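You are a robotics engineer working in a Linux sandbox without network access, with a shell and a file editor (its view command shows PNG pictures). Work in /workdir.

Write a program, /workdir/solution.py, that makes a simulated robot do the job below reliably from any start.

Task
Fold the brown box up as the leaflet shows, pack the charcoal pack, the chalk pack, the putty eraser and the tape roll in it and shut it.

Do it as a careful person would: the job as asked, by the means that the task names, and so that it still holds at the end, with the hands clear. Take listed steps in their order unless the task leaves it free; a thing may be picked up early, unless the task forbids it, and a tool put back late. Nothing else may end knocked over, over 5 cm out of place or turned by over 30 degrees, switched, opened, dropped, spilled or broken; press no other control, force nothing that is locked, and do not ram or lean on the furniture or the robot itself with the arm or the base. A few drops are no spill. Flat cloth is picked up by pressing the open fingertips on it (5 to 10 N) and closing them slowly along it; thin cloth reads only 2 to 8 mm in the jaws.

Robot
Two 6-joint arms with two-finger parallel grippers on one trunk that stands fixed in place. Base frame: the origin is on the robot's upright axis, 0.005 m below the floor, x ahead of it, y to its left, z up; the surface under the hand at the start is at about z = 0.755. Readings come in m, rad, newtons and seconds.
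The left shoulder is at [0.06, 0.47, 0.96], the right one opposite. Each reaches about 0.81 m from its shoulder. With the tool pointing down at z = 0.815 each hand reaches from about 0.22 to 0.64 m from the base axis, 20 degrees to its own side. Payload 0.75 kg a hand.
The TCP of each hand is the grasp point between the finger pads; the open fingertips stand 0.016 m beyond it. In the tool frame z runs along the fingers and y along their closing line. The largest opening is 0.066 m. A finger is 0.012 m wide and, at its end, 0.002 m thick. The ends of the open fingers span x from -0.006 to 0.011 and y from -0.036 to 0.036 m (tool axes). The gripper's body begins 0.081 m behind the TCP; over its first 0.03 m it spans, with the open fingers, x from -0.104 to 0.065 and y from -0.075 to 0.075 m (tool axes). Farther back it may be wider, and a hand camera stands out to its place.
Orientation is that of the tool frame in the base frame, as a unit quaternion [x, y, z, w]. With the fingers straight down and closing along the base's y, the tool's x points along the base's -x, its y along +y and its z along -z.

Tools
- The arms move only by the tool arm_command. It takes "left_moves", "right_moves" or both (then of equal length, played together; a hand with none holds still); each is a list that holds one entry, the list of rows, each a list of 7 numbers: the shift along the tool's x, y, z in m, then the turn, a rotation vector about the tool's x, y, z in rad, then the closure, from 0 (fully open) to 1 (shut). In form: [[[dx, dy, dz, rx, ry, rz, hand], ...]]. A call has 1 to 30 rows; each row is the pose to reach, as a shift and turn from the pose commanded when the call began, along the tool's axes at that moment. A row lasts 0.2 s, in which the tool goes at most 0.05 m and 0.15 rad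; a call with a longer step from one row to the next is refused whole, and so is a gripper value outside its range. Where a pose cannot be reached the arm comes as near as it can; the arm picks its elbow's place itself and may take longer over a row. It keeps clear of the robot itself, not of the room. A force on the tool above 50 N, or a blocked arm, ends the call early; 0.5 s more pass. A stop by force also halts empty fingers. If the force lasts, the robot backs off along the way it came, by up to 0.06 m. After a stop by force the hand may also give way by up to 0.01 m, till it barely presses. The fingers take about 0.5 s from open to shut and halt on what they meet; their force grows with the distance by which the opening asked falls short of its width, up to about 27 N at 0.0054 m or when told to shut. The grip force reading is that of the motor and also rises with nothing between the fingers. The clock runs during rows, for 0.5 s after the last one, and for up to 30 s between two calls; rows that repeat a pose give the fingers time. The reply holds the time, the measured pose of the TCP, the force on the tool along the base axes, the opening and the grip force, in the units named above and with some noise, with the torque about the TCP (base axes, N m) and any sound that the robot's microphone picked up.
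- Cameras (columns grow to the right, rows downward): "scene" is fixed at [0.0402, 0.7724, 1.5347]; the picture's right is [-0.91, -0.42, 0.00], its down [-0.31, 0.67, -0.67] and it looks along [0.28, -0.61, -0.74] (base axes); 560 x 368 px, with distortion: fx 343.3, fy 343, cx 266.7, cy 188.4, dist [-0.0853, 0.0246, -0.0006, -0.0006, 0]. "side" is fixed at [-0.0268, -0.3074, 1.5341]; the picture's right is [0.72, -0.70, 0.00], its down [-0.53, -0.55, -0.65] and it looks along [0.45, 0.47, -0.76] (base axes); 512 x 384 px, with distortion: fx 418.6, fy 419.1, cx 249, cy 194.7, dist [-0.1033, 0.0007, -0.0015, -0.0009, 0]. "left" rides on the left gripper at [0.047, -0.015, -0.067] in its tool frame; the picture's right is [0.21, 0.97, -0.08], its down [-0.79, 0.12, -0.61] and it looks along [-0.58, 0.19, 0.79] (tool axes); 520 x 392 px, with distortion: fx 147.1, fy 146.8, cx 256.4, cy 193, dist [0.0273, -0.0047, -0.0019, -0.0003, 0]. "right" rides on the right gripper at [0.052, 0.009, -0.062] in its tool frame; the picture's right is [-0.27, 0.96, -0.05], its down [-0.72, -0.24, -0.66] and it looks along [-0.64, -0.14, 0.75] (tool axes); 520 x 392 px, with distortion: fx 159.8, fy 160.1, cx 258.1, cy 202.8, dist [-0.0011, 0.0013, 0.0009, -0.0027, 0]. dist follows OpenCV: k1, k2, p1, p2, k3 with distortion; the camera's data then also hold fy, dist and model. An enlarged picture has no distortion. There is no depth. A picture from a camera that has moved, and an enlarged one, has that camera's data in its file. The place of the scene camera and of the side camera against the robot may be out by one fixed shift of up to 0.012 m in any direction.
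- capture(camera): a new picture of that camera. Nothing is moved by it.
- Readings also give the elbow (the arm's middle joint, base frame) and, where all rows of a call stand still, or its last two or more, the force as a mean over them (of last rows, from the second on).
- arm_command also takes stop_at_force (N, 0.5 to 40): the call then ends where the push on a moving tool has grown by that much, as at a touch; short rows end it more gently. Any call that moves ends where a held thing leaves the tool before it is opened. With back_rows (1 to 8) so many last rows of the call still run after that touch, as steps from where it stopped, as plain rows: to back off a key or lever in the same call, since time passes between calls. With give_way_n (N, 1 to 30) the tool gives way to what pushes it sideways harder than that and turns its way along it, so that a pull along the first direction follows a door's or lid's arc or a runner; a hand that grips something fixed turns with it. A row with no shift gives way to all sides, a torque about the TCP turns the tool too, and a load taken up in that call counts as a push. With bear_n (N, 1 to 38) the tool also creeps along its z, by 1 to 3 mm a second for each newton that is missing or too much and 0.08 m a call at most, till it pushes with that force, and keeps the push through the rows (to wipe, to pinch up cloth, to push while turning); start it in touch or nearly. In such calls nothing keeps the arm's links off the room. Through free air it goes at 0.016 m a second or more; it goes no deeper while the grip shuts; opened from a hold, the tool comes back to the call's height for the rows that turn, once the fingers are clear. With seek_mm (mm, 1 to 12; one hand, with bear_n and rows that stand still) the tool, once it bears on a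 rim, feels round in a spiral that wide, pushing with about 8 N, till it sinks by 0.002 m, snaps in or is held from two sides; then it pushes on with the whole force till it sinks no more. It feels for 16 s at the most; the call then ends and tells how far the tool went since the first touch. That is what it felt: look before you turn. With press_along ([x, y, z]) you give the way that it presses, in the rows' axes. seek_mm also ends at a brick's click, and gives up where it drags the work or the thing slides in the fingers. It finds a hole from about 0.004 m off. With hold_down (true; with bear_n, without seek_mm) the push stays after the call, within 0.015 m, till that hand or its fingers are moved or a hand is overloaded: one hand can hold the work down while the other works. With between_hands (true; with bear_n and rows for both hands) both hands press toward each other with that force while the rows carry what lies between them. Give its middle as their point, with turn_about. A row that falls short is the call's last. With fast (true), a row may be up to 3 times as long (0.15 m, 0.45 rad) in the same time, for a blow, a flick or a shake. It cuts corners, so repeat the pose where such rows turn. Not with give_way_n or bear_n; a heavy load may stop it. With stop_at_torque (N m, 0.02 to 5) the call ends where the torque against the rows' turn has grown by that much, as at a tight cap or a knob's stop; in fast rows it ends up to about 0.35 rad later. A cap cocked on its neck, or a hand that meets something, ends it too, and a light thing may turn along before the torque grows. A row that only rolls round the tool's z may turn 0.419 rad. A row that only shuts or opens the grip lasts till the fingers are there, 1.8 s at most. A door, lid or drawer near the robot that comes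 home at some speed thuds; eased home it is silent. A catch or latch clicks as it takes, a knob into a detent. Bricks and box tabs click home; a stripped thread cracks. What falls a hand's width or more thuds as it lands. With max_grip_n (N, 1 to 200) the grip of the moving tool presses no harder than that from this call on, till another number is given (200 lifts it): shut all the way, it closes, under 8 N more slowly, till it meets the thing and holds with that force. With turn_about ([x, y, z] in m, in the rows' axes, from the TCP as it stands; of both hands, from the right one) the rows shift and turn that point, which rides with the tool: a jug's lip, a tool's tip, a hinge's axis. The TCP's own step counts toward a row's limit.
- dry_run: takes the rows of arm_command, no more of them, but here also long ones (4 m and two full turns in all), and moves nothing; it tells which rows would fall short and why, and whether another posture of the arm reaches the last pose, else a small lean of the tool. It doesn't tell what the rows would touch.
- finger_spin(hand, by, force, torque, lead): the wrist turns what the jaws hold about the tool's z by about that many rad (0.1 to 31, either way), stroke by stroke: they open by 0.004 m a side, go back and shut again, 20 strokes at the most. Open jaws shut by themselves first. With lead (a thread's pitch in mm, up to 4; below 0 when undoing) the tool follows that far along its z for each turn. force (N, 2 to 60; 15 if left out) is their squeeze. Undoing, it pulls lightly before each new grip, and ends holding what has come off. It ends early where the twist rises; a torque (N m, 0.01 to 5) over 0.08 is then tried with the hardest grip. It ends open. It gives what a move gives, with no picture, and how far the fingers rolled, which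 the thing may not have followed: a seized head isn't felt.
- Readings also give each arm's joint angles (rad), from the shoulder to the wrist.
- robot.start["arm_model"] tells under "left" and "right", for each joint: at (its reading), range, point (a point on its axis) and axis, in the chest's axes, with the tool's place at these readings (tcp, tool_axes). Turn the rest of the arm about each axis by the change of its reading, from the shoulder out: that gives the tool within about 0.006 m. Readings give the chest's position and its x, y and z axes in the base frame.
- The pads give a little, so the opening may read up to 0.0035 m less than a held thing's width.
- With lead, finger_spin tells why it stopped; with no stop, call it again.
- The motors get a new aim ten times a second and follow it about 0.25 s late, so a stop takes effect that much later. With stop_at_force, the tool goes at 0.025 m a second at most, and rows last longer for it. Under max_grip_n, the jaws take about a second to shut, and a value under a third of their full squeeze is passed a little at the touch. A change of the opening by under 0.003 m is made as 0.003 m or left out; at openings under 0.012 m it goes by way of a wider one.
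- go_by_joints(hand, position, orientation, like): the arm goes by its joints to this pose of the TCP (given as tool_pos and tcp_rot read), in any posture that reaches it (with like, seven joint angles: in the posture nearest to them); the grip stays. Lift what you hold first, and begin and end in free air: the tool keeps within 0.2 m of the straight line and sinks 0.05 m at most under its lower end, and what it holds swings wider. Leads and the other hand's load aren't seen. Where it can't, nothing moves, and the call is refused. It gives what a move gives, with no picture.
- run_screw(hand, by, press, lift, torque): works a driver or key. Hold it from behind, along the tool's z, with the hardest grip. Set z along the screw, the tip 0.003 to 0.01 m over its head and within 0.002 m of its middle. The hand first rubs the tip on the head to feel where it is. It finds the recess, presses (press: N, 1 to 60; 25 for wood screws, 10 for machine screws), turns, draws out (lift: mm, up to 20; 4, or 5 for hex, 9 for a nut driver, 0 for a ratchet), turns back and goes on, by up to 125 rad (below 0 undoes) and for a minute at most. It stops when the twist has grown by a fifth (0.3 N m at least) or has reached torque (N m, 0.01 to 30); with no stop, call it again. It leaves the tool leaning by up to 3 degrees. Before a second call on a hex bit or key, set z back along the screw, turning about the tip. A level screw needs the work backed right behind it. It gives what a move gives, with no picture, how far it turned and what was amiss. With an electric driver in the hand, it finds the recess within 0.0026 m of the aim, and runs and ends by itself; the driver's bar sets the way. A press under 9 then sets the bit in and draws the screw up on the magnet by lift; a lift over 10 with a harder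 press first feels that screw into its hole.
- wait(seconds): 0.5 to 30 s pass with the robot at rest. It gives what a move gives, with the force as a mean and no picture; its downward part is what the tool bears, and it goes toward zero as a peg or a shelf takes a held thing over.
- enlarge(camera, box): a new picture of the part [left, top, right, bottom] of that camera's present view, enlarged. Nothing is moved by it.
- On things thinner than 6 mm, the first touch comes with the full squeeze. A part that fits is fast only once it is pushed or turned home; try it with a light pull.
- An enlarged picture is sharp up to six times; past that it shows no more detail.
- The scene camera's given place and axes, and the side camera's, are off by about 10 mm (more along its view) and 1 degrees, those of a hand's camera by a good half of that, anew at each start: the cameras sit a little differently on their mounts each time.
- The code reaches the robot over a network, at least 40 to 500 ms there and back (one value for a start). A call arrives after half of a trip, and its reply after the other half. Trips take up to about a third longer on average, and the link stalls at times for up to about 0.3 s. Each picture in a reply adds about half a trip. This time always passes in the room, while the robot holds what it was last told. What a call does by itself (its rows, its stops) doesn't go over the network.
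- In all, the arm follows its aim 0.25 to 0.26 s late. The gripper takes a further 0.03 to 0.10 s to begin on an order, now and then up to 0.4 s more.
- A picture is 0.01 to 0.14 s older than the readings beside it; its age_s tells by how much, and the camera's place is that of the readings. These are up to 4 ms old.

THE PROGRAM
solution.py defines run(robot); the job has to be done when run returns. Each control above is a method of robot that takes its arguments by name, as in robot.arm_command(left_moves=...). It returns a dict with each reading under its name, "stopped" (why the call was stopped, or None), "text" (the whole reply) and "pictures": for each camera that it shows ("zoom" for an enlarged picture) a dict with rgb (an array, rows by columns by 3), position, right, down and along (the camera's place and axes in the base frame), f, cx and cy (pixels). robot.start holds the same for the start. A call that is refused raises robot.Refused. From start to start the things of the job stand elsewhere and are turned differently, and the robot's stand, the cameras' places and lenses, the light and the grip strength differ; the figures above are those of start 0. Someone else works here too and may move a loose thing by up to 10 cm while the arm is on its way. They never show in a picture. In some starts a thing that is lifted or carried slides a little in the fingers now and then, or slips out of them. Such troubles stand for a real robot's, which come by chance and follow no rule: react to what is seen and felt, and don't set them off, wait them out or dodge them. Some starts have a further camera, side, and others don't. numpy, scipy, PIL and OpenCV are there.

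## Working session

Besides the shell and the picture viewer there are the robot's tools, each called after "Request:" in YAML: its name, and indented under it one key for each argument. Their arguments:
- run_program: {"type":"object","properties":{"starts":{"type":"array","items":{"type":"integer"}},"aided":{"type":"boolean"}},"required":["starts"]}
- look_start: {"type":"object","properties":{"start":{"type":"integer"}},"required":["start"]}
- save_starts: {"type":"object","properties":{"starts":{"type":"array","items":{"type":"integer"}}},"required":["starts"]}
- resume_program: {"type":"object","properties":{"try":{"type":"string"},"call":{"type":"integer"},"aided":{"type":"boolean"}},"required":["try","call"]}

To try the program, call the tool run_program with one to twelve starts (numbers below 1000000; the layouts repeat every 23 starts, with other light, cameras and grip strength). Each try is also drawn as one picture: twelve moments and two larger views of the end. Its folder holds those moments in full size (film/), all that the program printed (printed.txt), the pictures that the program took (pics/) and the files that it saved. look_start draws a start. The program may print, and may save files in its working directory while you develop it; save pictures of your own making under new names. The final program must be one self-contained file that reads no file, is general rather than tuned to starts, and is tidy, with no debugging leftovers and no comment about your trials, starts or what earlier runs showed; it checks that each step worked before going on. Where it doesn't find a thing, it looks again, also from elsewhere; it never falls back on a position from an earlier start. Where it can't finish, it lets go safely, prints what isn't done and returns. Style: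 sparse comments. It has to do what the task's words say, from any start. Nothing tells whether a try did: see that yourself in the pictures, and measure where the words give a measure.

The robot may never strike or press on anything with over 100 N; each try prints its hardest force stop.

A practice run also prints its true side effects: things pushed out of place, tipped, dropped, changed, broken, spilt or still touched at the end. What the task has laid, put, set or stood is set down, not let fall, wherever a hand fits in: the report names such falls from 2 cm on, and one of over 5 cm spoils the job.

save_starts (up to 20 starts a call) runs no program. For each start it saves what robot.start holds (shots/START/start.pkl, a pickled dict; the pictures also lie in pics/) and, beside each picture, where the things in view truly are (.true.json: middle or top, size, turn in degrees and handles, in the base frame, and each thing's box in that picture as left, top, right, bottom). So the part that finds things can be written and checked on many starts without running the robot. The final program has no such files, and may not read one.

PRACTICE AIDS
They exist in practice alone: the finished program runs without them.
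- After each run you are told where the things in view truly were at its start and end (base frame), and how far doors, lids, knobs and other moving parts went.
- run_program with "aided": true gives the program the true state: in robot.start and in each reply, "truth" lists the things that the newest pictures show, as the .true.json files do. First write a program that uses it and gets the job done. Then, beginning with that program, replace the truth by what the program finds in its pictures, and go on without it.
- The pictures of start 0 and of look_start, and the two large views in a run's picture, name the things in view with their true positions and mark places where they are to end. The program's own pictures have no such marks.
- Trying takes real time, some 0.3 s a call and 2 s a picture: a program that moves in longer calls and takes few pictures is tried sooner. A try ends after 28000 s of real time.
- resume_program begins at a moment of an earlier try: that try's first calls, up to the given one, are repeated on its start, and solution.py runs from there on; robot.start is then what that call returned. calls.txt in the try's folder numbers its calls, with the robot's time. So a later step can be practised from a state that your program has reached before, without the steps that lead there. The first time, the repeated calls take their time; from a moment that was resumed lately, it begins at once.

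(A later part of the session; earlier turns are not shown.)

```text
truly, parts that move: brown box left side turns from 90 (shut) to 0 (open) degrees: 0 at the start, -0.2 to 136 on the way, 89.7 at the end; brown box left front ear turns from 90 (shut) to 0 (open) degrees: -0 at the start, -2.3 to 147 on the way, 89.6 at the end; brown box front wall turns from 90 (shut) to 0 (open) degrees: -0 at the start, -2 to 90.9 on the way, 89.4 at the end; brown box left back ear turns from 90 (shut) to 0 (open) degrees: 0 at the start, -2.4 to 145.3 on the way, 89.4 at the end; brown box wall top turns from 90 (shut) to 0 (open) degrees: -0 at the start, -0 to 111.5 on the way, 94.6 at the end; brown box inner wall turns from 90 (shut) to 0 (open) degrees: 0 at the start, 0 to 106.5 on the way, 84.4 at the end; brown box back wall turns from 90 (shut) to 0 (open) degrees: -0 at the start, -1.7 to 90.5 on the way, 87.4 at the end; brown box right side turns from 90 (shut) to 0 (open) degrees: 0 at the start, -0.3 to 136.9 on the way, 89.7 at the end

start 215: the program ran to its end; ended at 2022 s after 758 calls; force stops 0; side effects: none; picture: runs/106_start215/film.png
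truly, at the start (base frame, m): brown box middle [0.437, 0.072, 0.742], turned 2.0 degrees; charcoal pack middle [0.33, -0.242, 0.759], turned -70.0 degrees; brown box inside top [0.437, 0.073, 0.743], turned 2.0 degrees; chalk pack middle [0.408, -0.241, 0.758], turned 34.0 degrees; putty eraser middle [0.503, -0.226, 0.758], turned -90.0 degrees; tape roll middle [0.56, -0.227, 0.758], turned 93.0 degrees; brown box left side middle [0.323, 0.067, 0.742], turned to 0.0 degrees (shut 90.0, open 0.0); brown box left front ear middle [0.328, -0.055, 0.742], turned to -0.0 degrees (shut 90.0, open 0.0); brown box front wall middle [0.442, -0.048, 0.742], turned to -0.0 degrees (shut 90.0, open 0.0); brown box wall top middle [0.443, -0.074, 0.742], turned to 0.0 degrees (shut 90.0, open 0.0); brown box inner wall middle [0.444, -0.099, 0.742], turned to 0.0 degrees (shut 90.0, open 0.0); brown box left back ear middle [0.318, 0.186, 0.742], turned to 0.0 degrees (shut 90.0, open 0.0); brown box back wall middle [0.432, 0.191, 0.742], turned to -0.0 degrees (shut 90.0, open 0.0); narrow green board middle [0.451, -0.241, 0.745], turned 90.0 degrees; brown box right side middle [0.551, 0.076, 0.742], turned to 0.0 degrees (shut 90.0, open 0.0); brown box right front ear middle [0.556, -0.046, 0.742], turned to -0.0 degrees (shut 90.0, open 0.0)
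truly, at the end (base frame, m): brown box middle [0.396, -0.001, 0.742], turned 0.0 degrees; charcoal pack middle [0.383, 0.059, 0.753], turned 1.0 degrees; brown box inside top [0.396, 0.001, 0.743], turned 0.0 degrees; chalk pack middle [0.436, -0.02, 0.752], turned 105.0 degrees; putty eraser middle [0.376, -0.051, 0.752], turned -150.0 degrees; tape roll middle [0.343, -0.001, 0.752], turned -115.0 degrees; red drape middle [0.408, -0.433, 0.759], its own corners [[0.376, -0.418, 0.741], [0.332, -0.488, 0.758], [0.484, -0.489, 0.741], [0.429, -0.344, 0.741]], 28% lying open; brown box wall top middle [0.397, -0.095, 0.787], turned to 92.2 degrees (shut 90.0, open 0.0); brown box left back ear middle [0.329, 0.092, 0.765], turned to 89.4 degrees (shut 90.0, open 0.0); brown box left front ear middle [0.333, -0.095, 0.765], turned to 89.6 degrees (shut 90.0, open 0.0); narrow green board middle [0.451, -0.241, 0.745], turned 90.0 degrees; brown box back wall middle [0.395, 0.096, 0.765], turned to 87.4 degrees (shut 90.0, open 0.0); brown box front wall middle [0.397, -0.098, 0.765], turned to 89.4 degrees (shut 90.0, open 0.0); brown box inner wall middle [0.396, -0.091, 0.765], turned to 86.9 degrees (shut 90.0, open 0.0); brown box lid flap middle [0.396, -0.086, 0.762], turned to 85.0 degrees (shut 90.0, open 0.0); brown box right back ear middle [0.461, 0.093, 0.764], turned to 89.4 degrees (shut 90.0, open 0.0)
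truly, parts that move: brown box left side turns from 90 (shut) to 0 (open) degrees: 0 at the start, 0 to 136.8 on the way, 89.6 at the end; brown box left front ear turns from 90 (shut) to 0 (open) degrees: -0 at the start, -3.4 to 145.4 on the way, 89.6 at the end; brown box front wall turns from 90 (shut) to 0 (open) degrees: -0 at the start, -2.2 to 90.7 on the way, 89.4 at the end; brown box wall top turns from 90 (shut) to 0 (open) degrees: 0 at the start, 0 to 93.9 on the way, 92.2 at the end; brown box inner wall turns from 90 (shut) to 0 (open) degrees: 0 at the start, 0 to 125.6 on the way, 86.9 at the end; brown box left back ear turns from 90 (shut) to 0 (open) degrees: 0 at the start, -3.5 to 145.2 on the way, 89.4 at the end; brown box back wall turns from 90 (shut) to 0 (open) degrees: -0 at the start, -2 to 90.5 on the way, 87.4 at the end; brown box right side turns from 90 (shut) to 0 (open) degrees: 0 at the start, 0 to 137.5 on the way, 89.6 at the end

start 216: the program ran to its end; ended at 1989 s after 800 calls; force stops 0; side effects: none; picture: runs/106_start216/film.png
truly, at the start (base frame, m): brown box middle [0.462, 0.166, 0.754], turned 3.0 degrees; charcoal pack middle [0.569, -0.139, 0.769], turned -82.0 degrees; brown box inside top [0.462, 0.168, 0.756], turned 3.0 degrees; chalk pack middle [0.472, -0.139, 0.77], turned 106.0 degrees; putty eraser middle [0.412, -0.162, 0.769], turned -34.0 degrees; tape roll middle [0.322, -0.158, 0.77], turned 105.0 degrees; brown box left side middle [0.348, 0.161, 0.754], turned to 0.0 degrees (shut 90.0, open 0.0); brown box left back ear middle [0.343, 0.28, 0.754], turned to 0.0 degrees (shut 90.0, open 0.0); brown box back wall middle [0.456, 0.286, 0.754], turned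 to -0.0 degrees (shut 90.0, open 0.0); brown box left front ear middle [0.353, 0.04, 0.754], turned to -0.0 degrees (shut 90.0, open 0.0); brown box front wall middle [0.467, 0.047, 0.754], turned to -0.0 degrees (shut 90.0, open 0.0); brown box wall top middle [0.468, 0.021, 0.754], turned to 0.0 degrees (shut 90.0, open 0.0); brown box right side middle [0.576, 0.172, 0.754], turned to 0.0 degrees (shut 90.0, open 0.0); brown box inner wall middle [0.47, -0.004, 0.754], turned to 0.0 degrees (shut 90.0, open 0.0); brown box right back ear middle [0.57, 0.29, 0.754], turned to 0.0 degrees (shut 90.0, open 0.0); brown box left lid wing middle [0.347, 0.398, 0.754], turned to 0.0 degrees (shut 90.0, open 0.0)
truly, at the end (base frame, m): brown box middle [0.393, 0.014, 0.754], turned 6.0 degrees; charcoal pack middle [0.44, 0.05, 0.764], turned -86.0 degrees; brown box inside top [0.393, 0.016, 0.756], turned 6.0 degrees; chalk pack middle [0.361, 0.032, 0.765], turned -175.0 degrees; putty eraser middle [0.428, -0.042, 0.764], turned -173.0 degrees; tape roll middle [0.362, -0.033, 0.765], turned 74.0 degrees; red drape middle [0.338, -0.384, 0.771], its own corners [[0.308, -0.364, 0.753], [0.253, -0.426, 0.769], [0.403, -0.451, 0.753], [0.371, -0.299, 0.753]], 28% lying open; brown box left back ear middle [0.318, 0.101, 0.777], turned to 89.4 degrees (shut 90.0, open 0.0); brown box left front ear middle [0.34, -0.085, 0.777], turned to 89.6 degrees (shut 90.0, open 0.0); brown box back wall middle [0.384, 0.111, 0.777], turned to 87.4 degrees (shut 90.0, open 0.0); brown box wall top middle [0.403, -0.079, 0.799], turned to 91.1 degrees (shut 90.0, open 0.0); narrow green board middle [0.434, -0.158, 0.757], turned -86.0 degrees; brown box front wall middle [0.403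, -0.082, 0.777], turned to 89.4 degrees (shut 90.0, open 0.0); brown box inner wall middle [0.403, -0.075, 0.777], turned to 88.0 degrees (shut 90.0, open 0.0); brown box right back ear middle [0.45, 0.114, 0.777], turned to 89.4 degrees (shut 90.0, open 0.0); brown box lid flap middle [0.402, -0.07, 0.775], turned to 85.0 degrees (shut 90.0, open 0.0)
truly, parts that move: brown box left side turns from 90 (shut) to 0 (open) degrees: 0 at the start, -0.2 to 136.7 on the way, 89.5 at the end; brown box left back ear turns from 90 (shut) to 0 (open) degrees: 0 at the start, -3.3 to 144.3 on the way, 89.4 at the end; brown box back wall turns from 90 (shut) to 0 (open) degrees: -0 at the start, -2.7 to 90.5 on the way, 87.4 at the end; brown box left front ear turns from 90 (shut) to 0 (open) degrees: -0 at the start, -3.1 to 146.1 on the way, 89.6 at the end; brown box front wall turns from 90 (shut) to 0 (open) degrees: -0 at the start, -2.1 to 90.7 on the way, 89.4 at the end; brown box wall top turns from 90 (shut) to 0 (open) degrees: 0 at the start, -0.1 to 92.3 on the way, 91.1 at the end; brown box right side turns from 90 (shut) to 0 (open) degrees: 0 at the start, -0.4 to 137.3 on the way, 89.5 at the end; brown box inner wall turns from 90 (shut) to 0 (open) degrees: 0 at the start, 0 to 137.1 on the way, 88 at the end

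start 217: the program ran to its end; ended at 1879 s after 880 calls; force stops 0; side effects: none; picture: runs/106_start217/film.png
truly, at the start (base frame, m): brown box middle [0.443, 0.124, 0.75], turned 9.0 degrees; charcoal pack middle [0.662, -0.15, 0.767], turned -78.0 degrees; brown box inside top [0.443, 0.126, 0.752], turned 9.0 degrees; chalk pack middle [0.593, -0.188, 0.766], turned 59.0 degrees; putty eraser middle [0.522, -0.178, 0.766], turned -23.0 degrees; tape roll middle [0.456, -0.196, 0.766], turned 80.0 degrees; brown box left side middle [0.33, 0.105, 0.75], turned to -0.0 degrees (shut 90.0, open 0.0); brown box left front ear middle [0.35, -0.015, 0.75], turned to -0.0 degrees (shut 90.0, open 0.0); brown box left back ear middle [0.311, 0.222, 0.75], turned to 0.0 degrees (shut 90.0, open 0.0); brown box front wall middle [0.462, 0.006, 0.75], turned to -0.0 degrees (shut 90.0, open 0.0); brown box inner wall middle [0.471, -0.044, 0.75], turned to 0.0 degrees (shut 90.0, open 0.0); brown box wall top middle [0.467, -0.019, 0.75], turned to 0.0 degrees (shut 90.0, open 0.0); brown box back wall middle [0.423, 0.242, 0.75], turned to -0.0 degrees (shut 90.0, open 0.0); narrow green board middle [0.562, -0.183, 0.753], turned -78.0 degrees; brown box left lid wing middle [0.301, 0.34, 0.75], turned to 0.0 degrees (shut 90.0, open 0.0); brown box right side middle [0.556, 0.143, 0.75], turned to 0.0 degrees (shut 90.0, open 0.0)
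truly, at the end (base frame, m): brown box middle [0.459, 0.016, 0.75], turned 6.0 degrees; charcoal pack middle [0.502, 0.044, 0.762], turned -67.0 degrees; brown box inside top [0.459, 0.018, 0.752], turned 6.0 degrees; chalk pack middle [0.462, -0.011, 0.761], turned 112.0 degrees; putty eraser middle [0.415, -0.039, 0.761], turned 111.0 degrees; tape roll middle [0.425, 0.062, 0.761], turned 32.0 degrees; brown box left back ear middle [0.383, 0.102, 0.773], turned to 89.4 degrees (shut 90.0, open 0.0); brown box left front ear middle [0.406, -0.083, 0.773], turned to 89.6 degrees (shut 90.0, open 0.0); brown box back wall middle [0.449, 0.113, 0.773], turned to 87.4 degrees (shut 90.0, open 0.0); brown box wall top middle [0.469, -0.077, 0.795], turned to 92.2 degrees (shut 90.0, open 0.0); brown box front wall middle [0.469, -0.08, 0.773], turned to 89.4 degrees (shut 90.0, open 0.0); brown box inner wall middle [0.469, -0.073, 0.773], turned to 86.9 degrees (shut 90.0, open 0.0)
truly, parts that move: brown box left side turns from 90 (shut) to 0 (open) degrees: -0 at the start, -0.6 to 137.4 on the way, 89.6 at the end; brown box left front ear turns from 90 (shut) to 0 (open) degrees: -0 at the start, -4.2 to 146.2 on the way, 89.6 at the end; brown box left back ear turns from 90 (shut) to 0 (open) degrees: 0 at the start, -4.4 to 145.3 on the way, 89.4 at the end; brown box front wall turns from 90 (shut) to 0 (open) degrees: -0 at the start, -2.4 to 91.2 on the way, 89.4 at the end; brown box inner wall turns from 90 (shut) to 0 (open) degrees: 0 at the start, 0 to 138.6 on the way, 86.9 at the end; brown box wall top turns from 90 (shut) to 0 (open) degrees: 0 at the start, 0 to 93.8 on the way, 92.2 at the end; brown box back wall turns from 90 (shut) to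 0 (open) degrees: -0 at the start, -1.6 to 90.5 on the way, 87.4 at the end; brown box left lid wing turns from 90 (shut) to 0 (open) degrees: 0 at the start, 0 to 162.7 on the way, 96.7 at the end

start 218: the program ran to its end; ended at 1796 s after 815 calls; force stops 0; side effects: none; picture: runs/106_start218/film.png
truly, at the start (base frame, m): brown box middle [0.399, 0.104, 0.749], turned -24.0 degrees; charcoal pack middle [0.547, -0.21, 0.765], turned -135.0 degrees; brown box inside top [0.4, 0.106, 0.75], turned -24.0 degrees; chalk pack middle [0.476, -0.182, 0.763], turned 76.0 degrees; putty eraser middle [0.385, -0.161, 0.764], turned 161.0 degrees; tape roll middle [0.319, -0.154, 0.764], turned 4.0 degrees; brown box left front ear middle [0.246, 0.039, 0.749], turned to -0.0 degrees (shut 90.0, open 0.0); brown box left side middle [0.295, 0.151, 0.749], turned to 0.0 degrees (shut 90.0, open 0.0); narrow green board middle [0.43, -0.184, 0.751], turned -100.0 degrees; brown box front wall middle [0.351, -0.005, 0.749], turned to -0.0 degrees (shut 90.0, open 0.0); red drape middle [0.406, -0.385, 0.766], its own corners [[0.373, -0.368, 0.748], [0.326, -0.436, 0.764], [0.482, -0.449, 0.748], [0.429, -0.296, 0.748]], 29% lying open; brown box wall top middle [0.34, -0.028, 0.749], turned to 0.0 degrees (shut 90.0, open 0.0); brown box inner wall middle [0.33, -0.052, 0.749], turned to 0.0 degrees (shut 90.0, open 0.0); brown box left back ear middle [0.343, 0.259, 0.749], turned to 0.0 degrees (shut 90.0, open 0.0); brown box back wall middle [0.448, 0.213, 0.749], turned to -0.0 degrees (shut 90.0, open 0.0); brown box right front ear middle [0.454, -0.053, 0.749], turned to -0.0 degrees (shut 90.0, open 0.0)
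truly, at the end (base frame, m): brown box middle [0.391, 0.01, 0.749], turned -3.0 degrees; charcoal pack middle [0.421, 0.042, 0.76], turned -108.0 degrees; brown box inside top [0.392, 0.012, 0.75], turned -3.0 degrees; chalk pack middle [0.354, 0.059, 0.758], turned 87.0 degrees; putty eraser middle [0.43, -0.051, 0.759], turned -2.0 degrees; tape roll middle [0.358, -0.037, 0.759], turned -109.0 degrees; red drape middle [0.406, -0.385, 0.766], its own corners [[0.373, -0.368, 0.748], [0.326, -0.436, 0.764], [0.482, -0.449, 0.748], [0.429, -0.296, 0.748]], 29% lying open; brown box left back ear middle [0.33, 0.107, 0.771], turned to 89.4 degrees (shut 90.0, open 0.0); brown box wall top middle [0.387, -0.083, 0.794], turned to 92.2 degrees (shut 90.0, open 0.0); brown box left front ear middle [0.324, -0.08, 0.771], turned to 89.6 degrees (shut 90.0, open 0.0); narrow green board middle [0.43, -0.184, 0.751], turned -100.0 degrees; brown box back wall middle [0.396, 0.108, 0.771], turned to 87.4 degrees (shut 90.0, open 0.0); brown box front wall middle [0.387, -0.087, 0.771], turned to 89.4 degrees (shut 90.0, open 0.0); brown box inner wall middle [0.387, -0.079, 0.771], turned to 86.9 degrees (shut 90.0, open 0.0); brown box lid flap middle [0.387, -0.075, 0.769], turned to 84.9 degrees (shut 90.0, open 0.0); brown box right front ear middle [0.45, -0.086, 0.771], turned to 89.6 degrees (shut 90.0, open 0.0)
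truly, parts that move: brown box left front ear turns from 90 (shut) to 0 (open) degrees: -0 at the start, -3.9 to 145.7 on the way, 89.6 at the end; brown box left side turns from 90 (shut) to 0 (open) degrees: 0 at the start, -0.5 to 137.2 on the way, 89.6 at the end; brown box front wall turns from 90 (shut) to 0 (open) degrees: -0 at the start, -2 to 91.2 on the way, 89.4 at the end; brown box wall top turns from 90 (shut) to 0 (open) degrees: 0 at the start, -0.1 to 93.9 on the way, 92.2 at the end; brown box inner wall turns from 90 (shut) to 0 (open) degrees: 0 at the start, 0 to 127.7 on the way, 86.9 at the end; brown box left back ear turns from 90 (shut) to 0 (open) degrees: 0 at the start, -4.1 to 145.7 on the way, 89.4 at the end; brown box back wall turns from 90 (shut) to 0 (open) degrees: -0 at the start, -1.8 to 90.5 on the way, 87.4 at the end; brown box right front ear turns from 90 (shut) to 0 (open) degrees: -0 at the start, -3.5 to 146.8 on the way, 89.6 at the end

start 220: the program ran to its end; ended at 1901 s after 794 calls; force stops 0; side effects: none; picture: runs/106_start220/film.png
truly, at the start (base frame, m): brown box middle [0.48, 0.184, 0.76], turned 9.0 degrees; charcoal pack middle [0.597, -0.108, 0.776], turned -80.0 degrees; brown box inside top [0.48, 0.186, 0.761], turned 9.0 degrees; chalk pack middle [0.53, -0.096, 0.775], turned -61.0 degrees; putty eraser middle [0.44, -0.087, 0.775], turned 31.0 degrees; tape roll middle [0.376, -0.065, 0.776], turned 53.0 degrees; brown box left side middle [0.367, 0.167, 0.76], turned to 0.0 degrees (shut 90.0, open 0.0); brown box left back ear middle [0.35, 0.284, 0.76], turned to 0.0 degrees (shut 90.0, open 0.0); brown box back wall middle [0.462, 0.302, 0.76],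 turned to -0.0 degrees (shut 90.0, open 0.0); brown box left front ear middle [0.385, 0.047, 0.76], turned to -0.0 degrees (shut 90.0, open 0.0); narrow green board middle [0.493, -0.098, 0.763], turned -99.0 degrees; red drape middle [0.463, -0.288, 0.777], its own corners [[0.431, -0.271, 0.759], [0.38, -0.336, 0.775], [0.531, -0.353, 0.759], [0.491, -0.201, 0.759]], 28% lying open; brown box front wall middle [0.498, 0.066, 0.76], turned to -0.0 degrees (shut 90.0, open 0.0); brown box left lid wing middle [0.342, 0.402, 0.76], turned to 0.0 degrees (shut 90.0, open 0.0); brown box wall top middle [0.502, 0.04, 0.76], turned to 0.0 degrees (shut 90.0, open 0.0); brown box right side middle [0.593, 0.201, 0.76], turned to 0.0 degrees (shut 90.0, open 0.0)
truly, at the end (base frame, m): brown box middle [0.424, 0.089, 0.76], turned -1.0 degrees; charcoal pack middle [0.462, 0.067, 0.771], turned -107.0 degrees; brown box inside top [0.424, 0.091, 0.761], turned -1.0 degrees; chalk pack middle [0.425, 0.124, 0.77], turned -108.0 degrees; putty eraser middle [0.373, 0.144, 0.77], turned -107.0 degrees; tape roll middle [0.382, 0.043, 0.77], turned 8.0 degrees; brown box left back ear middle [0.361, 0.184, 0.783], turned to 89.4 degrees (shut 90.0, open 0.0); brown box back wall middle [0.427, 0.187, 0.783], turned to 87.4 degrees (shut 90.0, open 0.0); red drape middle [0.463, -0.288, 0.777], its own corners [[0.431, -0.271, 0.759], [0.38, -0.336, 0.775], [0.531, -0.353, 0.759], [0.491, -0.201, 0.759]], 28% lying open; brown box left lid wing middle [0.339, 0.096, 0.784], turned to 96.1 degrees (shut 90.0, open 0.0); brown box left side middle [0.333, 0.092, 0.783], turned to 89.6 degrees (shut 90.0, open 0.0); brown box lid middle [0.425, 0.096, 0.802], turned to 94.7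 degrees (shut 90.0, open 0.0); brown box right back ear middle [0.493, 0.181, 0.783], turned to 89.4 degrees (shut 90.0, open 0.0); brown box left front ear middle [0.359, -0.003, 0.783], turned to 89.6 degrees (shut 90.0, open 0.0); brown box right lid wing middle [0.509, 0.092, 0.784], turned to 97.6 degrees (shut 90.0, open 0.0)
truly, parts that move: brown box left side turns from 90 (shut) to 0 (open) degrees: 0 at the start, 0 to 136.3 on the way, 89.6 at the end; brown box left back ear turns from 90 (shut) to 0 (open) degrees: 0 at the start, -2.7 to 145.4 on the way, 89.4 at the end; brown box back wall turns from 90 (shut) to 0 (open) degrees: -0 at the start, -1.8 to 90.5 on the way, 87.4 at the end; brown box left front ear turns from 90 (shut) to 0 (open) degrees: -0 at the start, -2.6 to 145.1 on the way, 89.6 at the end; brown box front wall turns from 90 (shut) to 0 (open) degrees: -0 at the start, -1.7 to 90.6 on the way, 89.4 at the end; brown box left lid wing turns from 90 (shut) to 0 (open) degrees: 0 at the start, 0 to 162.2 on the way, 96.1 at the end; brown box wall top turns from 90 (shut) to 0 (open) degrees: 0 at the start, -0.1 to 94 on the way, 92.3 at the end; brown box right side turns from 90 (shut) to 0 (open) degrees: 0 at the start, -0.5 to 137.6 on the way, 89.6 at the end

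start 221: the program ran to its end; ended at 1815 s after 757 calls; force stops 0; side effects: none; picture: runs/106_start221/film.png
truly, at the start (base frame, m): brown box middle [0.458, 0.309, 0.76], turned 6.0 degrees; charcoal pack middle [0.603, 0.051, 0.776], turned 127.0 degrees; brown box inside top [0.458, 0.311, 0.761], turned 6.0 degrees; chalk pack middle [0.525, 0.007, 0.775], turned -67.0 degrees; putty eraser middle [0.442, 0.005, 0.774], turned 129.0 degrees; tape roll middle [0.386, -0.041, 0.775], turned -3.0 degrees; narrow green board middle [0.499, 0.011, 0.762], turned -70.0 degrees; brown box left front ear middle [0.359, 0.175, 0.76], turned to -0.0 degrees (shut 90.0, open 0.0); brown box inner wall middle [0.477, 0.139, 0.76], turned to 0.0 degrees (shut 90.0, open 0.0); brown box wall top middle [0.474, 0.165, 0.76], turned to -0.0 degrees (shut 90.0, open 0.0); red drape middle [0.504, -0.262, 0.777], its own corners [[0.469, -0.252, 0.759], [0.434, -0.327, 0.775], [0.587, -0.309, 0.759], [0.512, -0.172, 0.759]], 28% lying open; brown box back wall middle [0.445, 0.428, 0.76], turned to -0.0 degrees (shut 90.0, open 0.0); brown box left back ear middle [0.332, 0.414, 0.76], turned to 0.0 degrees (shut 90.0, open 0.0); brown box left side middle [0.345, 0.296, 0.76], turned to 0.0 degrees (shut 90.0, open 0.0); brown box front wall middle [0.472, 0.19, 0.76], turned to -0.0 degrees (shut 90.0, open 0.0); brown box right back ear middle [0.558, 0.44, 0.76], turned to 0.0 degrees (shut 90.0, open 0.0)
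truly, at the end (base frame, m): brown box middle [0.384, 0.166, 0.76], turned 3.0 degrees; charcoal pack middle [0.401, 0.227, 0.771], turned -177.0 degrees; brown box inside top [0.384, 0.168, 0.761], turned 3.0 degrees; chalk pack middle [0.416, 0.14, 0.77], turned -86.0 degrees; putty eraser middle [0.347, 0.105, 0.769], turned 2.0 degrees; brown box left back ear middle [0.313, 0.256, 0.782], turned to 89.4 degrees (shut 90.0, open 0.0); brown box back wall middle [0.379, 0.264, 0.782], turned to 87.3 degrees (shut 90.0, open 0.0); brown box left lid wing middle [0.299, 0.167, 0.784], turned to 96.4 degrees (shut 90.0, open 0.0); brown box lid middle [0.383, 0.173, 0.801], turned to 94.6 degrees (shut 90.0, open 0.0); brown box left side middle [0.292, 0.162, 0.782], turned to 89.6 degrees (shut 90.0, open 0.0); brown box right back ear middle [0.446, 0.262, 0.782], turned to 89.4 degrees (shut 90.0, open 0.0); brown box wall top middle [0.388, 0.073, 0.805], turned to 92.2 degrees (shut 90.0, open 0.0); brown box left front ear middle [0.325, 0.07, 0.782], turned to 89.6 degrees (shut 90.0, open 0.0); brown box right lid wing middle [0.469, 0.174, 0.784], turned to 96.3 degrees (shut 90.0, open 0.0); brown box right side middle [0.475, 0.17, 0.782], turned to 89.5 degrees (shut 90.0, open 0.0); red drape middle [0.504, -0.262, 0.777], its own corners [[0.469, -0.252, 0.759], [0.434, -0.327, 0.775], [0.587, -0.309, 0.759], [0.512, -0.172, 0.759]], 28% lying open
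truly, parts that move: brown box left front ear turns from 90 (shut) to 0 (open) degrees: -0 at the start, -3.7 to 144.4 on the way, 89.6 at the end; brown box inner wall turns from 90 (shut) to 0 (open) degrees: 0 at the start, 0 to 123.4 on the way, 86.9 at the end; brown box wall top turns from 90 (shut) to 0 (open) degrees: -0 at the start, -0 to 93.7 on the way, 92.2 at the end; brown box back wall turns from 90 (shut) to 0 (open) degrees: -0 at the start, -1.8 to 90.5 on the way, 87.3 at the end; brown box left back ear turns from 90 (shut) to 0 (open) degrees: 0 at the start, -3.9 to 146 on the way, 89.4 at the end; brown box left side turns from 90 (shut) to 0 (open) degrees: 0 at the start, 0 to 137.1 on the way, 89.6 at the end; brown box front wall turns from 90 (shut) to 0 (open) degrees: -0 at the start, -1.8 to 91.3 on the way, 89.4 at the end; brown box right back ear turns from 90 (shut) to 0 (open) degrees: 0 at the start, -3.6 to 144.5 on the way, 89.4 at the end

start 222: the program ran to its end; ended at 1943 s after 875 calls; force stops 0; side effects: none; picture: runs/106_start222/film.png
truly, at the start (base frame, m): brown box middle [0.437, 0.188, 0.754], turned 4.0 degrees; charcoal pack middle [0.555, -0.121, 0.77], turned 108.0 degrees; brown box inside top [0.437, 0.19, 0.756], turned 4.0 degrees; chalk pack middle [0.483, -0.119, 0.77], turned 77.0 degrees; putty eraser middle [0.426, -0.104, 0.769], turned 5.0 degrees; tape roll middle [0.358, -0.093, 0.771], turned 163.0 degrees; narrow green board middle [0.451, -0.105, 0.757], turned -102.0 degrees; brown box left side middle [0.323, 0.181, 0.754], turned to 0.0 degrees (shut 90.0, open 0.0); brown box left front ear middle [0.331, 0.059, 0.754], turned to -0.0 degrees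 (shut 90.0, open 0.0); red drape middle [0.406, -0.323, 0.771], its own corners [[0.374, -0.307, 0.753], [0.327, -0.374, 0.77], [0.478, -0.382, 0.753], [0.43, -0.235, 0.753]], 28% lying open; brown box inner wall middle [0.448, 0.018, 0.754], turned to 0.0 degrees (shut 90.0, open 0.0); brown box front wall middle [0.445, 0.069, 0.754], turned to -0.0 degrees (shut 90.0, open 0.0); brown box wall top middle [0.447, 0.043, 0.754], turned to -0.0 degrees (shut 90.0, open 0.0); brown box left back ear middle [0.316, 0.299, 0.754], turned to 0.0 degrees (shut 90.0, open 0.0); brown box back wall middle [0.43, 0.307, 0.754], turned to -0.0 degrees (shut 90.0, open 0.0); brown box right side middle [0.551, 0.195, 0.754], turned to 0.0 degrees (shut 90.0, open 0.0)
truly, at the end (base frame, m): brown box middle [0.398, 0.104, 0.754], turned 1.0 degrees; charcoal pack middle [0.555, -0.121, 0.77], turned 108.0 degrees; brown box inside top [0.398, 0.106, 0.756], turned 1.0 degrees; chalk pack middle [0.483, -0.119, 0.77], turned 77.0 degrees; putty eraser middle [0.426, -0.104, 0.769], turned 5.0 degrees; tape roll middle [0.358, -0.093, 0.771], turned 163.0 degrees; brown box left lid wing middle [0.311, 0.313, 0.839], turned to 97.0 degrees (shut 90.0, open 0.0); brown box lid flap middle [0.395, 0.398, 0.885], turned to 64.8 degrees (shut 90.0, open 0.0); brown box lid middle [0.396, 0.32, 0.822], turned to -1.1 degrees (shut 90.0, open 0.0); brown box right lid wing middle [0.481, 0.314, 0.839], turned to 96.1 degrees (shut 90.0, open 0.0); brown box left back ear middle [0.331, 0.199, 0.777], turned to 86.1 degrees (shut 90.0, open 0.0); red drape middle [0.406, -0.323, 0.771], its own corners [[0.374, -0.307, 0.753], [0.327, -0.374, 0.77], [0.478, -0.382, 0.753], [0.43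, -0.235, 0.753]], 28% lying open; brown box back wall middle [0.397, 0.221, 0.766], turned to 30.6 degrees (shut 90.0, open 0.0); brown box left side middle [0.307, 0.104, 0.777], turned to 89.6 degrees (shut 90.0, open 0.0); brown box right back ear middle [0.464, 0.2, 0.777], turned to 85.4 degrees (shut 90.0, open 0.0); narrow green board middle [0.451, -0.105, 0.757], turned -102.0 degrees
truly, parts that move: brown box left side turns from 90 (shut) to 0 (open) degrees: 0 at the start, 0 to 136.9 on the way, 89.6 at the end; brown box left front ear turns from 90 (shut) to 0 (open) degrees: -0 at the start, -3.5 to 145.3 on the way, 89.6 at the end; brown box inner wall turns from 90 (shut) to 0 (open) degrees: 0 at the start, 0 to 131.6 on the way, 86.9 at the end; brown box front wall turns from 90 (shut) to 0 (open) degrees: -0 at the start, -2.1 to 90.7 on the way, 89.4 at the end; brown box wall top turns from 90 (shut) to 0 (open) degrees: -0 at the start, -3.4 to 93.8 on the way, 92.2 at the end; brown box left back ear turns from 90 (shut) to 0 (open) degrees: 0 at the start, -3.7 to 145.7 on the way, 86.1 at the end; brown box back wall turns from 90 (shut) to 0 (open) degrees: -0 at the start, -3.1 to 81.7 on the way, 30.6 at the end; brown box right side turns from 90 (shut) to 0 (open) degrees: 0 at the start, 0 to 136.9 on the way, 89.6 at the end
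Not done: packing the things and the steps after it (not to be seen: tape roll).
```

```bash
cd /workdir && cat src/things.py && cat src/watch.py
```

```text
class Thing:
    def __init__(self, T, size, round=False):
        self.T, self.size, self.round = T, np.array(size, float), round

    def distance(self, points):
        local = np.abs(apply(inv(self.T), points))
        if self.round:
            local = np.c_[np.hypot(local[:, 0], local[:, 1]), 0 * local[:, 1], local[:, 2]]
        return np.linalg.norm(np.maximum(local - self.size / 2, 0), axis=1)

    def outline(self):
        if self.round:
            return np.array([(math.cos(a), math.sin(a), 1) for a in np.arange(24) * 15 * DEG]) * self.size / 2
        return np.array(list(product((-1, 0, 1), (-1, 1), [1]))) * self.size / 2


def grid(low, high, step, z):
    return np.stack(np.meshgrid(np.arange(low[0], high[0], step), np.arange(low[1], high[1], step), [z]), -1)[:, :, 0]


def white_of(view, box):
    """The log colour of the table in this view."""
    points = grid((0.28, -0.4), (0.62, 0.6), 6 * MM, box.T[2, 3])
    log = sample(view.log, view.project(points))[view.sees(points)]
    log = log if len(log) > 50 else view.log.reshape(-1, 3)
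    low, high = np.percentile(log.min(1), (75, 95))
    return np.median(log[(log.min(1) >= low) & (log.min(1) <= high)], 0)


def vote(views, box, points, measure):
    total, weight = np.zeros((2,) + points.shape[:2])
    for view in views:
        seen = view.sees(points)
        total += seen * measure(*np.moveaxis(sample(view.log, view.project(points)) - white_of(view, box), 2, 0))
        weight += seen
    return (total / np.maximum(weight, 1)).astype(np.float32)


def board_green(r, g, b):
    return (g - r > 0.13) & (g - b > 0) & (g < -0.3)


def find_board(views, box):
    centre = box.T[:3, 3]
    points = grid((0.15, centre[1] - 0.56), (0.76, centre[1] - 0.1), 3 * MM, centre[2] + 6 * MM)
    green = vote(views, box, points, board_green) > 0.45
    green = ndimage.binary_opening(green, iterations=2)
    labels, count = ndimage.label(ndimage.binary_dilation(green, iterations=10))
    if count == 0:
        return None
    green &= labels == 1 + np.argmax(ndimage.sum(green, labels, range(1, count + 1)))
    middle, size, angle = cv2.minAreaRect(points[green][:, :2].astype(np.float32))
    return Thing(pose(rot(EZ * angle * DEG), [*middle, centre[2] + 2.5 * MM]), np.r_[np.add(size, 3 * MM), 8 * MM])


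def find_table_edge(views, box):
    """The table's near edge as x = a + b * y."""
    centre, step = box.T[:3, 3], 4 * MM
    best = (0.0, (centre[0] - 0.12, 0.0))
    for slope in np.arange(-0.3, 0.301, 0.02):
        points = grid((0.14, centre[1] - 0.3), (centre[0] - 0.09, centre[1] + 0.36), step, centre[2] - HALF_CARD)[::3]
        points[..., 0] += slope * (points[..., 1] - centre[1])
        blue = vote(views, box, points, lambda r, g, b: np.maximum(b - 2 * np.abs(r - b), -0.9))
        rise = np.clip(blue[:, 3:] - blue[:, :-3], -0.1, 0.3).mean(0)
        score = rise * (1 + 0.03 * np.arange(len(rise)))
        if score.max() > best[0]:
            best = score.max(), (0.14 + (score.argmax() + 1.5) * step - slope * centre[1], slope)
    return best[1]


# Usual size in mm, and the margins by which a log colour suits the thing.
KINDS = {
    'charcoal pack': ((105, 34, 18), lambda r, g, b: (-4.2 - 10 * g, 2.5 - 25 * np.abs(r - g + 0.02), 2.2 - 25 * np.abs(g - b + 0.02))),
    'chalk pack': ((85, 40, 18), lambda r, g, b: (12 * (r - g) - 3.2, 20 * (g - b) + 0.6)),
    'putty eraser': ((44, 34, 18), lambda r, g, b: (16 * (b - g) - 2.1, 10 * (b - r) - 2)),
    'tape roll': ((52, 52, 18), lambda r, g, b: (25 * (g - b) - 2.7, 20 * (g - b) - 40 * (r - g), 25 * (r - g) + 1.5, 10 * g + 6.5)),
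}


def likeness(view, points, name, box, step):
    """Up to 1 where the view shows the thing's colour at the points, print included, down to -1 where not, 0 where hidden."""
    r, g, b = np.moveaxis(sample(view.log, view.project(points)) - white_of(view, box), 2, 0)
    like = np.clip(np.min(KINDS[name][1](r, g, b), 0), -1, 1).astype(np.float32)
    seen = view.sees(points)
    seen[seen] = box.crossings(view.T[:3, 3], points[seen], box.frames()).min(0) > 1
    span = 1 + 2 * round(3.5 * MM / step)
    return seen * cv2.morphologyEx(like * seen, cv2.MORPH_CLOSE, cv2.getStructuringElement(cv2.MORPH_ELLIPSE, (span, span)))


def silhouette(thing, eye, points):
    """Which points of a millimetre grid, level with the thing's top, show its colour to the eye. A roll's sides are dull."""
    def filled(corners):
        hull = cv2.convexHull(np.round((corners - points[0, 0])[:, :2] / MM * 16).astype(np.int32))
        return cv2.fillConvexPoly(np.zeros(points.shape[:2], np.uint8), hull, 1, shift=4)

    top = apply(thing.T, thing.outline())
    if thing.round:
        return filled(top) - filled(apply(thing.T, 0.4 * thing.outline()))
    height = eye[2] - top[0, 2]
    return filled(np.vstack([top, eye + (top - EZ * thing.size[2] - eye) * height / (height + thing.size[2])]))


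def fit_thing(views, name, guess, box, stiffness=2):
    """Fits the thing's silhouettes to the views. Also gives how well they show it: near 1 if clearly, 0 if not at all."""
    middle, maps = guess.T[:3, 3], []
    points = grid(middle - 0.09, middle + 0.09, MM, middle[2] + guess.size[2] / 2)
    for view in views:
        eye, like = view.T[:3, 3], likeness(view, points, name, box, MM)
        if unit(eye - middle)[2] > 0.45 and np.mean(like[silhouette(guess, eye, points) > 0] != 0) > 0.6:
            maps.append((eye, like * unit(eye - middle)[2] ** 2))

    def shape(x, blur=0 if guess.round else 2.5):
        size = guess.size + np.array([x[3] - blur, x[3 if guess.round else 4] - blur, 0]) * MM
        return Thing(guess.T @ small(np.r_[x[:2] * MM, 0, 0, 0, x[2] * 2 * DEG]), size, guess.round)

    def score(x):
        return np.mean([np.sum(like * silhouette(shape(x), eye, points)) for eye, like in maps]) - stiffness / 4 * x[3:] @ x[3:]

    def contrast(eye, like):
        inner = silhouette(shape(x), eye, points)
        ring = cv2.dilate(inner, np.ones((17, 17))) - cv2.dilate(inner, np.ones((5, 5)))
        return np.sum(inner * like > 0) / max(np.sum(inner * like != 0), 1) - np.mean(like[ring > 0] > 0)

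    if not maps:
        return guess, 0.0
    x, ways = np.zeros(5), np.vstack([np.eye(5), [(1, 0, 0, 2, 0), (1, 0, 0, -2, 0), (0, 1, 0, 0, 2), (0, 1, 0, 0, -2)]])
    for step, way in product((4, 4, 4, 2, 2, 1, 1, 0.5), ways):
        x = max((x + k * step * way for k in (0, -1, 1)), key=score)
    return shape(x, 0), np.median([contrast(*m) for m in maps]) - 0.03 * max(np.abs(x[3:]).max() - 9, 0)


def spot_thing(views, name, box, points, step, allowed):
    """The likeliest places and turns of the thing among the allowed grid points."""
    likes = np.array([likeness(v, points, name, box, step) for v in views])
    share = (np.maximum(likes, 0).sum(0) / np.maximum((likes != 0).sum(0), 1.3)).astype(np.float32)
    patch = grid([-22 * step] * 2, [22.5 * step] * 2, step, 0)
    things = [Thing(pose(rot(EZ * yaw * DEG)), np.array(KINDS[name][0]) * MM, name == 'tape roll') for yaw in range(0, 180, 12)]
    scores = []
    for thing in things:
        distance = thing.distance(patch.reshape(-1, 3)).reshape(patch.shape[:2])
        inner, ring = distance == 0, (distance > 4 * MM) & (distance < 13 * MM)
        scores.append(cv2.filter2D(share, -1, inner / inner.sum() - ring / ring.sum()) * allowed)
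    scores = np.array(scores)
    while scores.max() > 0.25:
        k, i, j = np.unravel_index(scores.argmax(), scores.shape)
        yield Thing(pose(things[k].T[:3, :3], points[i, j]), things[k].size, things[k].round)
        scores[:, np.linalg.norm(points - points[i, j], axis=2) < 0.04] = 0


WORK_PLACE = np.array([0.45, 0.18, 0.753])
FRONT_STATION = (0.405, 0.235)
LID_STATION = (0.40, 0.11)
PACK_STATION = (0.39, 0.01)
FREE_DEPTH = 0.37
HAND_CAMERA = np.array([50, 0, -65]) * MM


class Stance:
    """Hand poses across a crease: x into the parent panel, z up from it (mm), roll toward the parent (degrees)."""

    def __init__(self, name, along, flip, tilt):
        self.name, self.along, self.flip, self.tilt = name, along, flip, tilt

    def at(self, box, x, z, roll, gap, finger=1):
        R = rot(EY * roll * DEG) @ rot(EX * self.tilt * DEG) @ np.c_[self.flip * EY, self.flip * EX, -EZ]
        tip = TIP + (EY * finger * self.flip * gap / 2 - EX * 8.5 * np.sign(self.tilt * self.flip)) * MM
        return box.crease(self.name, self.along) @ pose(R, np.array([x, 0, z]) * MM - R @ tip)

    def gripping(self, box, radius, angle, lag=3):
        return self.at(box, -radius * math.cos(angle * DEG), radius * math.sin(angle * DEG), angle + lag - 90, 0)


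def stances(name, places, tilts=(0, 10, -10, 20, -20, 30, -30)):
    return [(abs(along - places[0]) / 300 + abs(tilt) / 60, Stance(name, along, flip, tilt))
            for along in places for flip in (1, -1) for tilt in tilts]


def endwise(box, name, along, end, radius, angle, flip):
    """Hand pose that holds a panel by one end, the fingers lying along the crease."""
    R = rot(EY * angle * DEG)
    y, z = flip * R[:, 2], -end * EY
    tool = np.c_[np.cross(y, z), y, z]
    return box.crease(name, along) @ pose(tool, -R[:, 0] * radius * MM - tool @ TIP)


class Watcher(Mover):
    """Keeps track of the box and the things."""

    def __init__(self, robot):
        super().__init__(robot)
        self.fixed = {n: View(p, np.zeros(6)) for n, p in robot.start['pictures'].items() if n in ('scene', 'side')}
        self.box, self.edge, self.wish = Box(pose(None, WORK_PLACE)), None, FRONT_STATION

    def at(self, u, v, w=0):
        return apply(self.box.T, np.array([u, v, w]) * MM)

    def way(self, u, v, w=0):
        return self.box.T[:3, :3] @ [u, v, w]

    def blockers(self):
        return np.vstack([self.left.blockers(), self.right.blockers()])

    def snapshot(self, arm):
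        return View(self.rig.robot.capture(camera=arm.name)['pictures'][arm.name], arm.mount, arm, self.blockers())

    def overviews(self, centre, radius):
        views = []
        for name, cam in self.fixed.items():
            size = np.array(cam.rgb.shape[1::-1])
            middle = np.clip(cam.project(centre), 20, size - 20)
            half = radius / np.linalg.norm(centre - cam.T[:3, 3]) * cam.focal * [1, 0.8]
            window = np.r_[np.maximum(middle - half, 0), np.minimum(middle + half, size)].astype(int).tolist()
            views.append(View(self.rig.robot.enlarge(camera=name, box=window)['pictures']['zoom'], cam.mount, None, self.blockers()))
        return views

    def view_from(self, arm, target, bearing, distance=0.22, slant=25):
        """Takes a hand picture of the target from about this bearing (degrees)."""
        def station(option):
            turn, slant, distance = option
            way = rot(EZ * (bearing + turn) * DEG) @ EX
            T = hand_pose(target, np.cross(way, EZ), way * (slant - 10) * DEG)
            eye = target + distance * (math.sin(slant * DEG) * way + math.cos(slant * DEG) * EZ)
            return [pose(T[:3, :3], eye - T[:3, :3] @ HAND_CAMERA)]

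        options = [(abs(turn) / 100 + abs(more) / 60 + 6 * far, (turn, slant + more, distance + far))
                   for turn in range(-180, 180, 20) for more in (0, -15, 15, 30) for far in (0, 0.05, 0.1, 0.18)]
        self.travel(arm, station(self.choose(arm, options, station, touching=False))[0], FULL_GAP)
        self.rig.refresh(arm)
        return self.snapshot(arm)

    def wake(self):
        for arm in (self.left, self.right):
            self.rig.anchor(arm, pose(np.diag([-1., 1, -1]), arm.read[:3, 3] + 0.01 * EZ))
            arm.relax()

    def find_box(self):
        """Looks for the box all over the table."""
        guess = self.box = Box(pose(None, [*WORK_PLACE[:2], self.box.T[2, 3]]), self.box.angles)
        self.park(self.right)
        for bearing, shift in ((180, 0), (120, 0.12), (200, -0.12)):
            views = [self.view_from(self.left, WORK_PLACE + (0.06 + shift) * EY, bearing, 0.42, 15)] + self.overviews(WORK_PLACE, 0.55)
            scores, boxes = zip(*[search(v, guess, (0.17, 0.28), 60 * DEG, 14 * MM) for v in views])
            if max(scores) > 0.55:
                self.box = boxes[0 if scores[0] > 0.55 else np.argmax(scores)]
                return views
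        raise Trouble('the box is not to be seen')

    def survey(self):
        """Calibrates cameras and arms on the flat blank, and finds what else is on the table."""
        for errors in [cam.mount for cam in self.fixed.values()] + [x for arm in (self.left, self.right) for x in (arm.mount, arm.offsets)]:
            errors[:] = 0
        views = self.find_box()
        for arm, stations in ((self.left, ((0, 150, 100, 25), (-90, 120, 170, 40), (80, 130, -130, 10), (90, -110, 140, 35), (-90, -110, 60, 15),
                                           (-100, 100, -100, 30), (0, -130, 100, -15), (0, 280, -150, 30))),
                              (self.right, ((-40, -140, -100, 45), (-90, -110, -170, 35), (0, -290, -60, 20),
                                            (40, -290, -150, 25), (-60, -290, 150, 10)))):
            views += [self.view_from(arm, self.at(u, v), bearing, 0.22, slant) for u, v, bearing, slant in stations]
            self.park(arm)
        views += [self.snapshot(self.right)] + self.overviews(self.at(0, 0), 0.4)
        self.box = calibrate(views, self.box)
        if np.mean([agreement([v], self.box) > 0.35 for v in views]) < 0.8:
            raise Trouble('the pictures of the box do not agree')
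        self.edge = find_table_edge(views, self.box)
        self.far_limit = max(self.far_limit, self.edge[0] + 0.2 * self.edge[1] + FREE_DEPTH)
        self.board = find_board(views, self.box)
        close = self.board_views(((-70, 0, -90), (70, 0, -110)))
        self.board = find_board(close + views[-6:], self.box)
        self.find_things(close + views[-3:])
        touches = []
        for arm, spots in ((self.right, ((-75, -150), (30, -150), (-75, -40))), (self.left, ((-75, -120), (75, -120), (75, 120), (-75, 120)))):
            for u, v in spots:
                options = [(abs(turn) / 900, self.leaning(arm, self.at(u, v, 1.5), turn)) for turn in (0, 90, -90)]
                for T in self.ranked(arm, options, lambda T: [T, raised(T, 50)], 0):
                    touches.append(self.touch(arm, T))
                    break
            self.park(arm)
        touched = self.box = calibrate(views, self.box, touches)
        self.look({})
        if np.linalg.norm((self.box.T - touched.T)[:3, 3]) > 25 * MM:
            raise Trouble('the box has moved')
        return views

    def look(self, creases, panels=None):
        """Measures the box's place and these creases (name: one or several likely angles, and by how much they may be out)."""
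        expected, self.left.slipped = {name: np.mean(angles) for name, (angles, _) in creases.items()}, False
        for bearings, enough in (((215, 125), 0.66), ((170, 80, 250), 0.6), ((215, 125), 0.5)):
            guess = self.box = self.box.bent(expected)
            target = np.mean([guess.point(k, *PANELS[k][3].mean(0) / MM) for k in panels or creases or ['base']], 0)
            views = [self.view_from(self.left, target, bearing) for bearing in bearings] + self.overviews(self.at(0, 50, 30), 0.28)
            self.box = track(views, guess, creases)
            share = agreement(views, self.box)
            if share > enough and np.linalg.norm((self.box.T - guess.T)[:3, 3]) < 0.05:
                return views
            if share < 0.5:
                self.find_box()
        raise Trouble('the box does not look as it should')

    def confirm(self, name, least, creases, panels=None):
        if self.left.slipped:
            creases[name] = ((self.box.angles[name] + creases[name][0]) / 2, 25)
        self.look(creases, panels)
        if self.box.angles[name] < least:
            raise Trouble('a fold springs back too far')

    def resting(self, thing):
        """Puts the thing at the height of what lies under it."""
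        centre = thing.T[:3, 3]
        centre[2] = self.table + 4 * MM
        if self.board_distance([centre]) == 0:
            centre[2] += 4 * MM
        elif panel_at(apply(inv(self.box.T), centre)[:2]) != 0:
            centre[2] -= 3 * MM
        centre[2] += thing.size[2] / 2 - 0.5 * MM
        return thing

    def find_things(self, views):
        step = 3 * MM
        points = grid((0.18, -0.42), (0.78, max(self.box.T[1, 3], 0.1) + 0.2), step, self.table + 24 * MM)
        flat = points.reshape(-1, 3)
        near = np.linalg.norm(flat - self.box.T[:3, 3], axis=1) < 0.24
        near |= self.board.distance(flat) < 0.13 if self.board else True
        allowed = (near & (flat[:, 0] > self.edge[0] + self.edge[1] * flat[:, 1])).reshape(points.shape[:2])
        self.things = {}
        for name in KINDS:
            for guess in islice(spot_thing(views, name, self.box, points, step, allowed), 3):
                thing, clearness = fit_thing(views, name, self.resting(guess), self.box)
                if clearness > 0.6:
                    self.things[name] = thing
                    break

    def board_views(self, stations):
        middle = self.board.T[:3, 3] if self.board else self.at(0, -250)
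        views = [self.view_from(self.right, middle + np.array([x, y, 0]) * MM, bearing, 0.27, 20) for x, y, bearing in stations]
        self.park(self.right)
        return views

    def look_for_things(self):
        self.park(self.right)
        views = self.look({})
        self.park(self.left)
        for stations in (((-70, 0, -90), (70, 0, -110)), ((-130, -70, -140), (130, -70, -150), (-130, 90, -60), (130, 90, -110))):
            views += self.board_views(stations)
            self.find_things(views)
            if len(self.things) == len(KINDS):
                return views
        raise Trouble('not to be seen: ' + ', '.join(KINDS.keys() - self.things.keys()))

    def station(self, wish):
        """The place nearest to the wished one where the box stands on the table, clear of the board."""
        P = apply(inv(self.box.T), placed(self.box.frames()[EDGE_PANEL], EDGE_POINT))[::4]
        self.wish, corners = wish, np.array([(-91.5, -96.5, 0), (-91.5, 96.5, 0)]) * MM
        options = [(x, y, yaw) for x in np.arange(-0.01, 0.12, 0.005) for y in np.arange(0, 0.25, 0.005) for yaw in (-5, 0, 5)]
        for x, y, yaw in sorted(options, key=lambda o: math.hypot(1.5 * o[0], o[1], 0.002 * o[2])):
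            T = pose(rot(EZ * yaw * DEG), [wish[0] + x, wish[1] + y, self.box.T[2, 3]])
            near = apply(T, corners)
            if (near[:, 0] - self.edge[0] - self.edge[1] * near[:, 1]).min() > 4 * MM and self.board_distance(apply(T, P)) > 22 * MM:
                return T
        return self.box.T

    def board_distance(self, points):
        return self.board.distance(points).min() if self.board else 1.0
```

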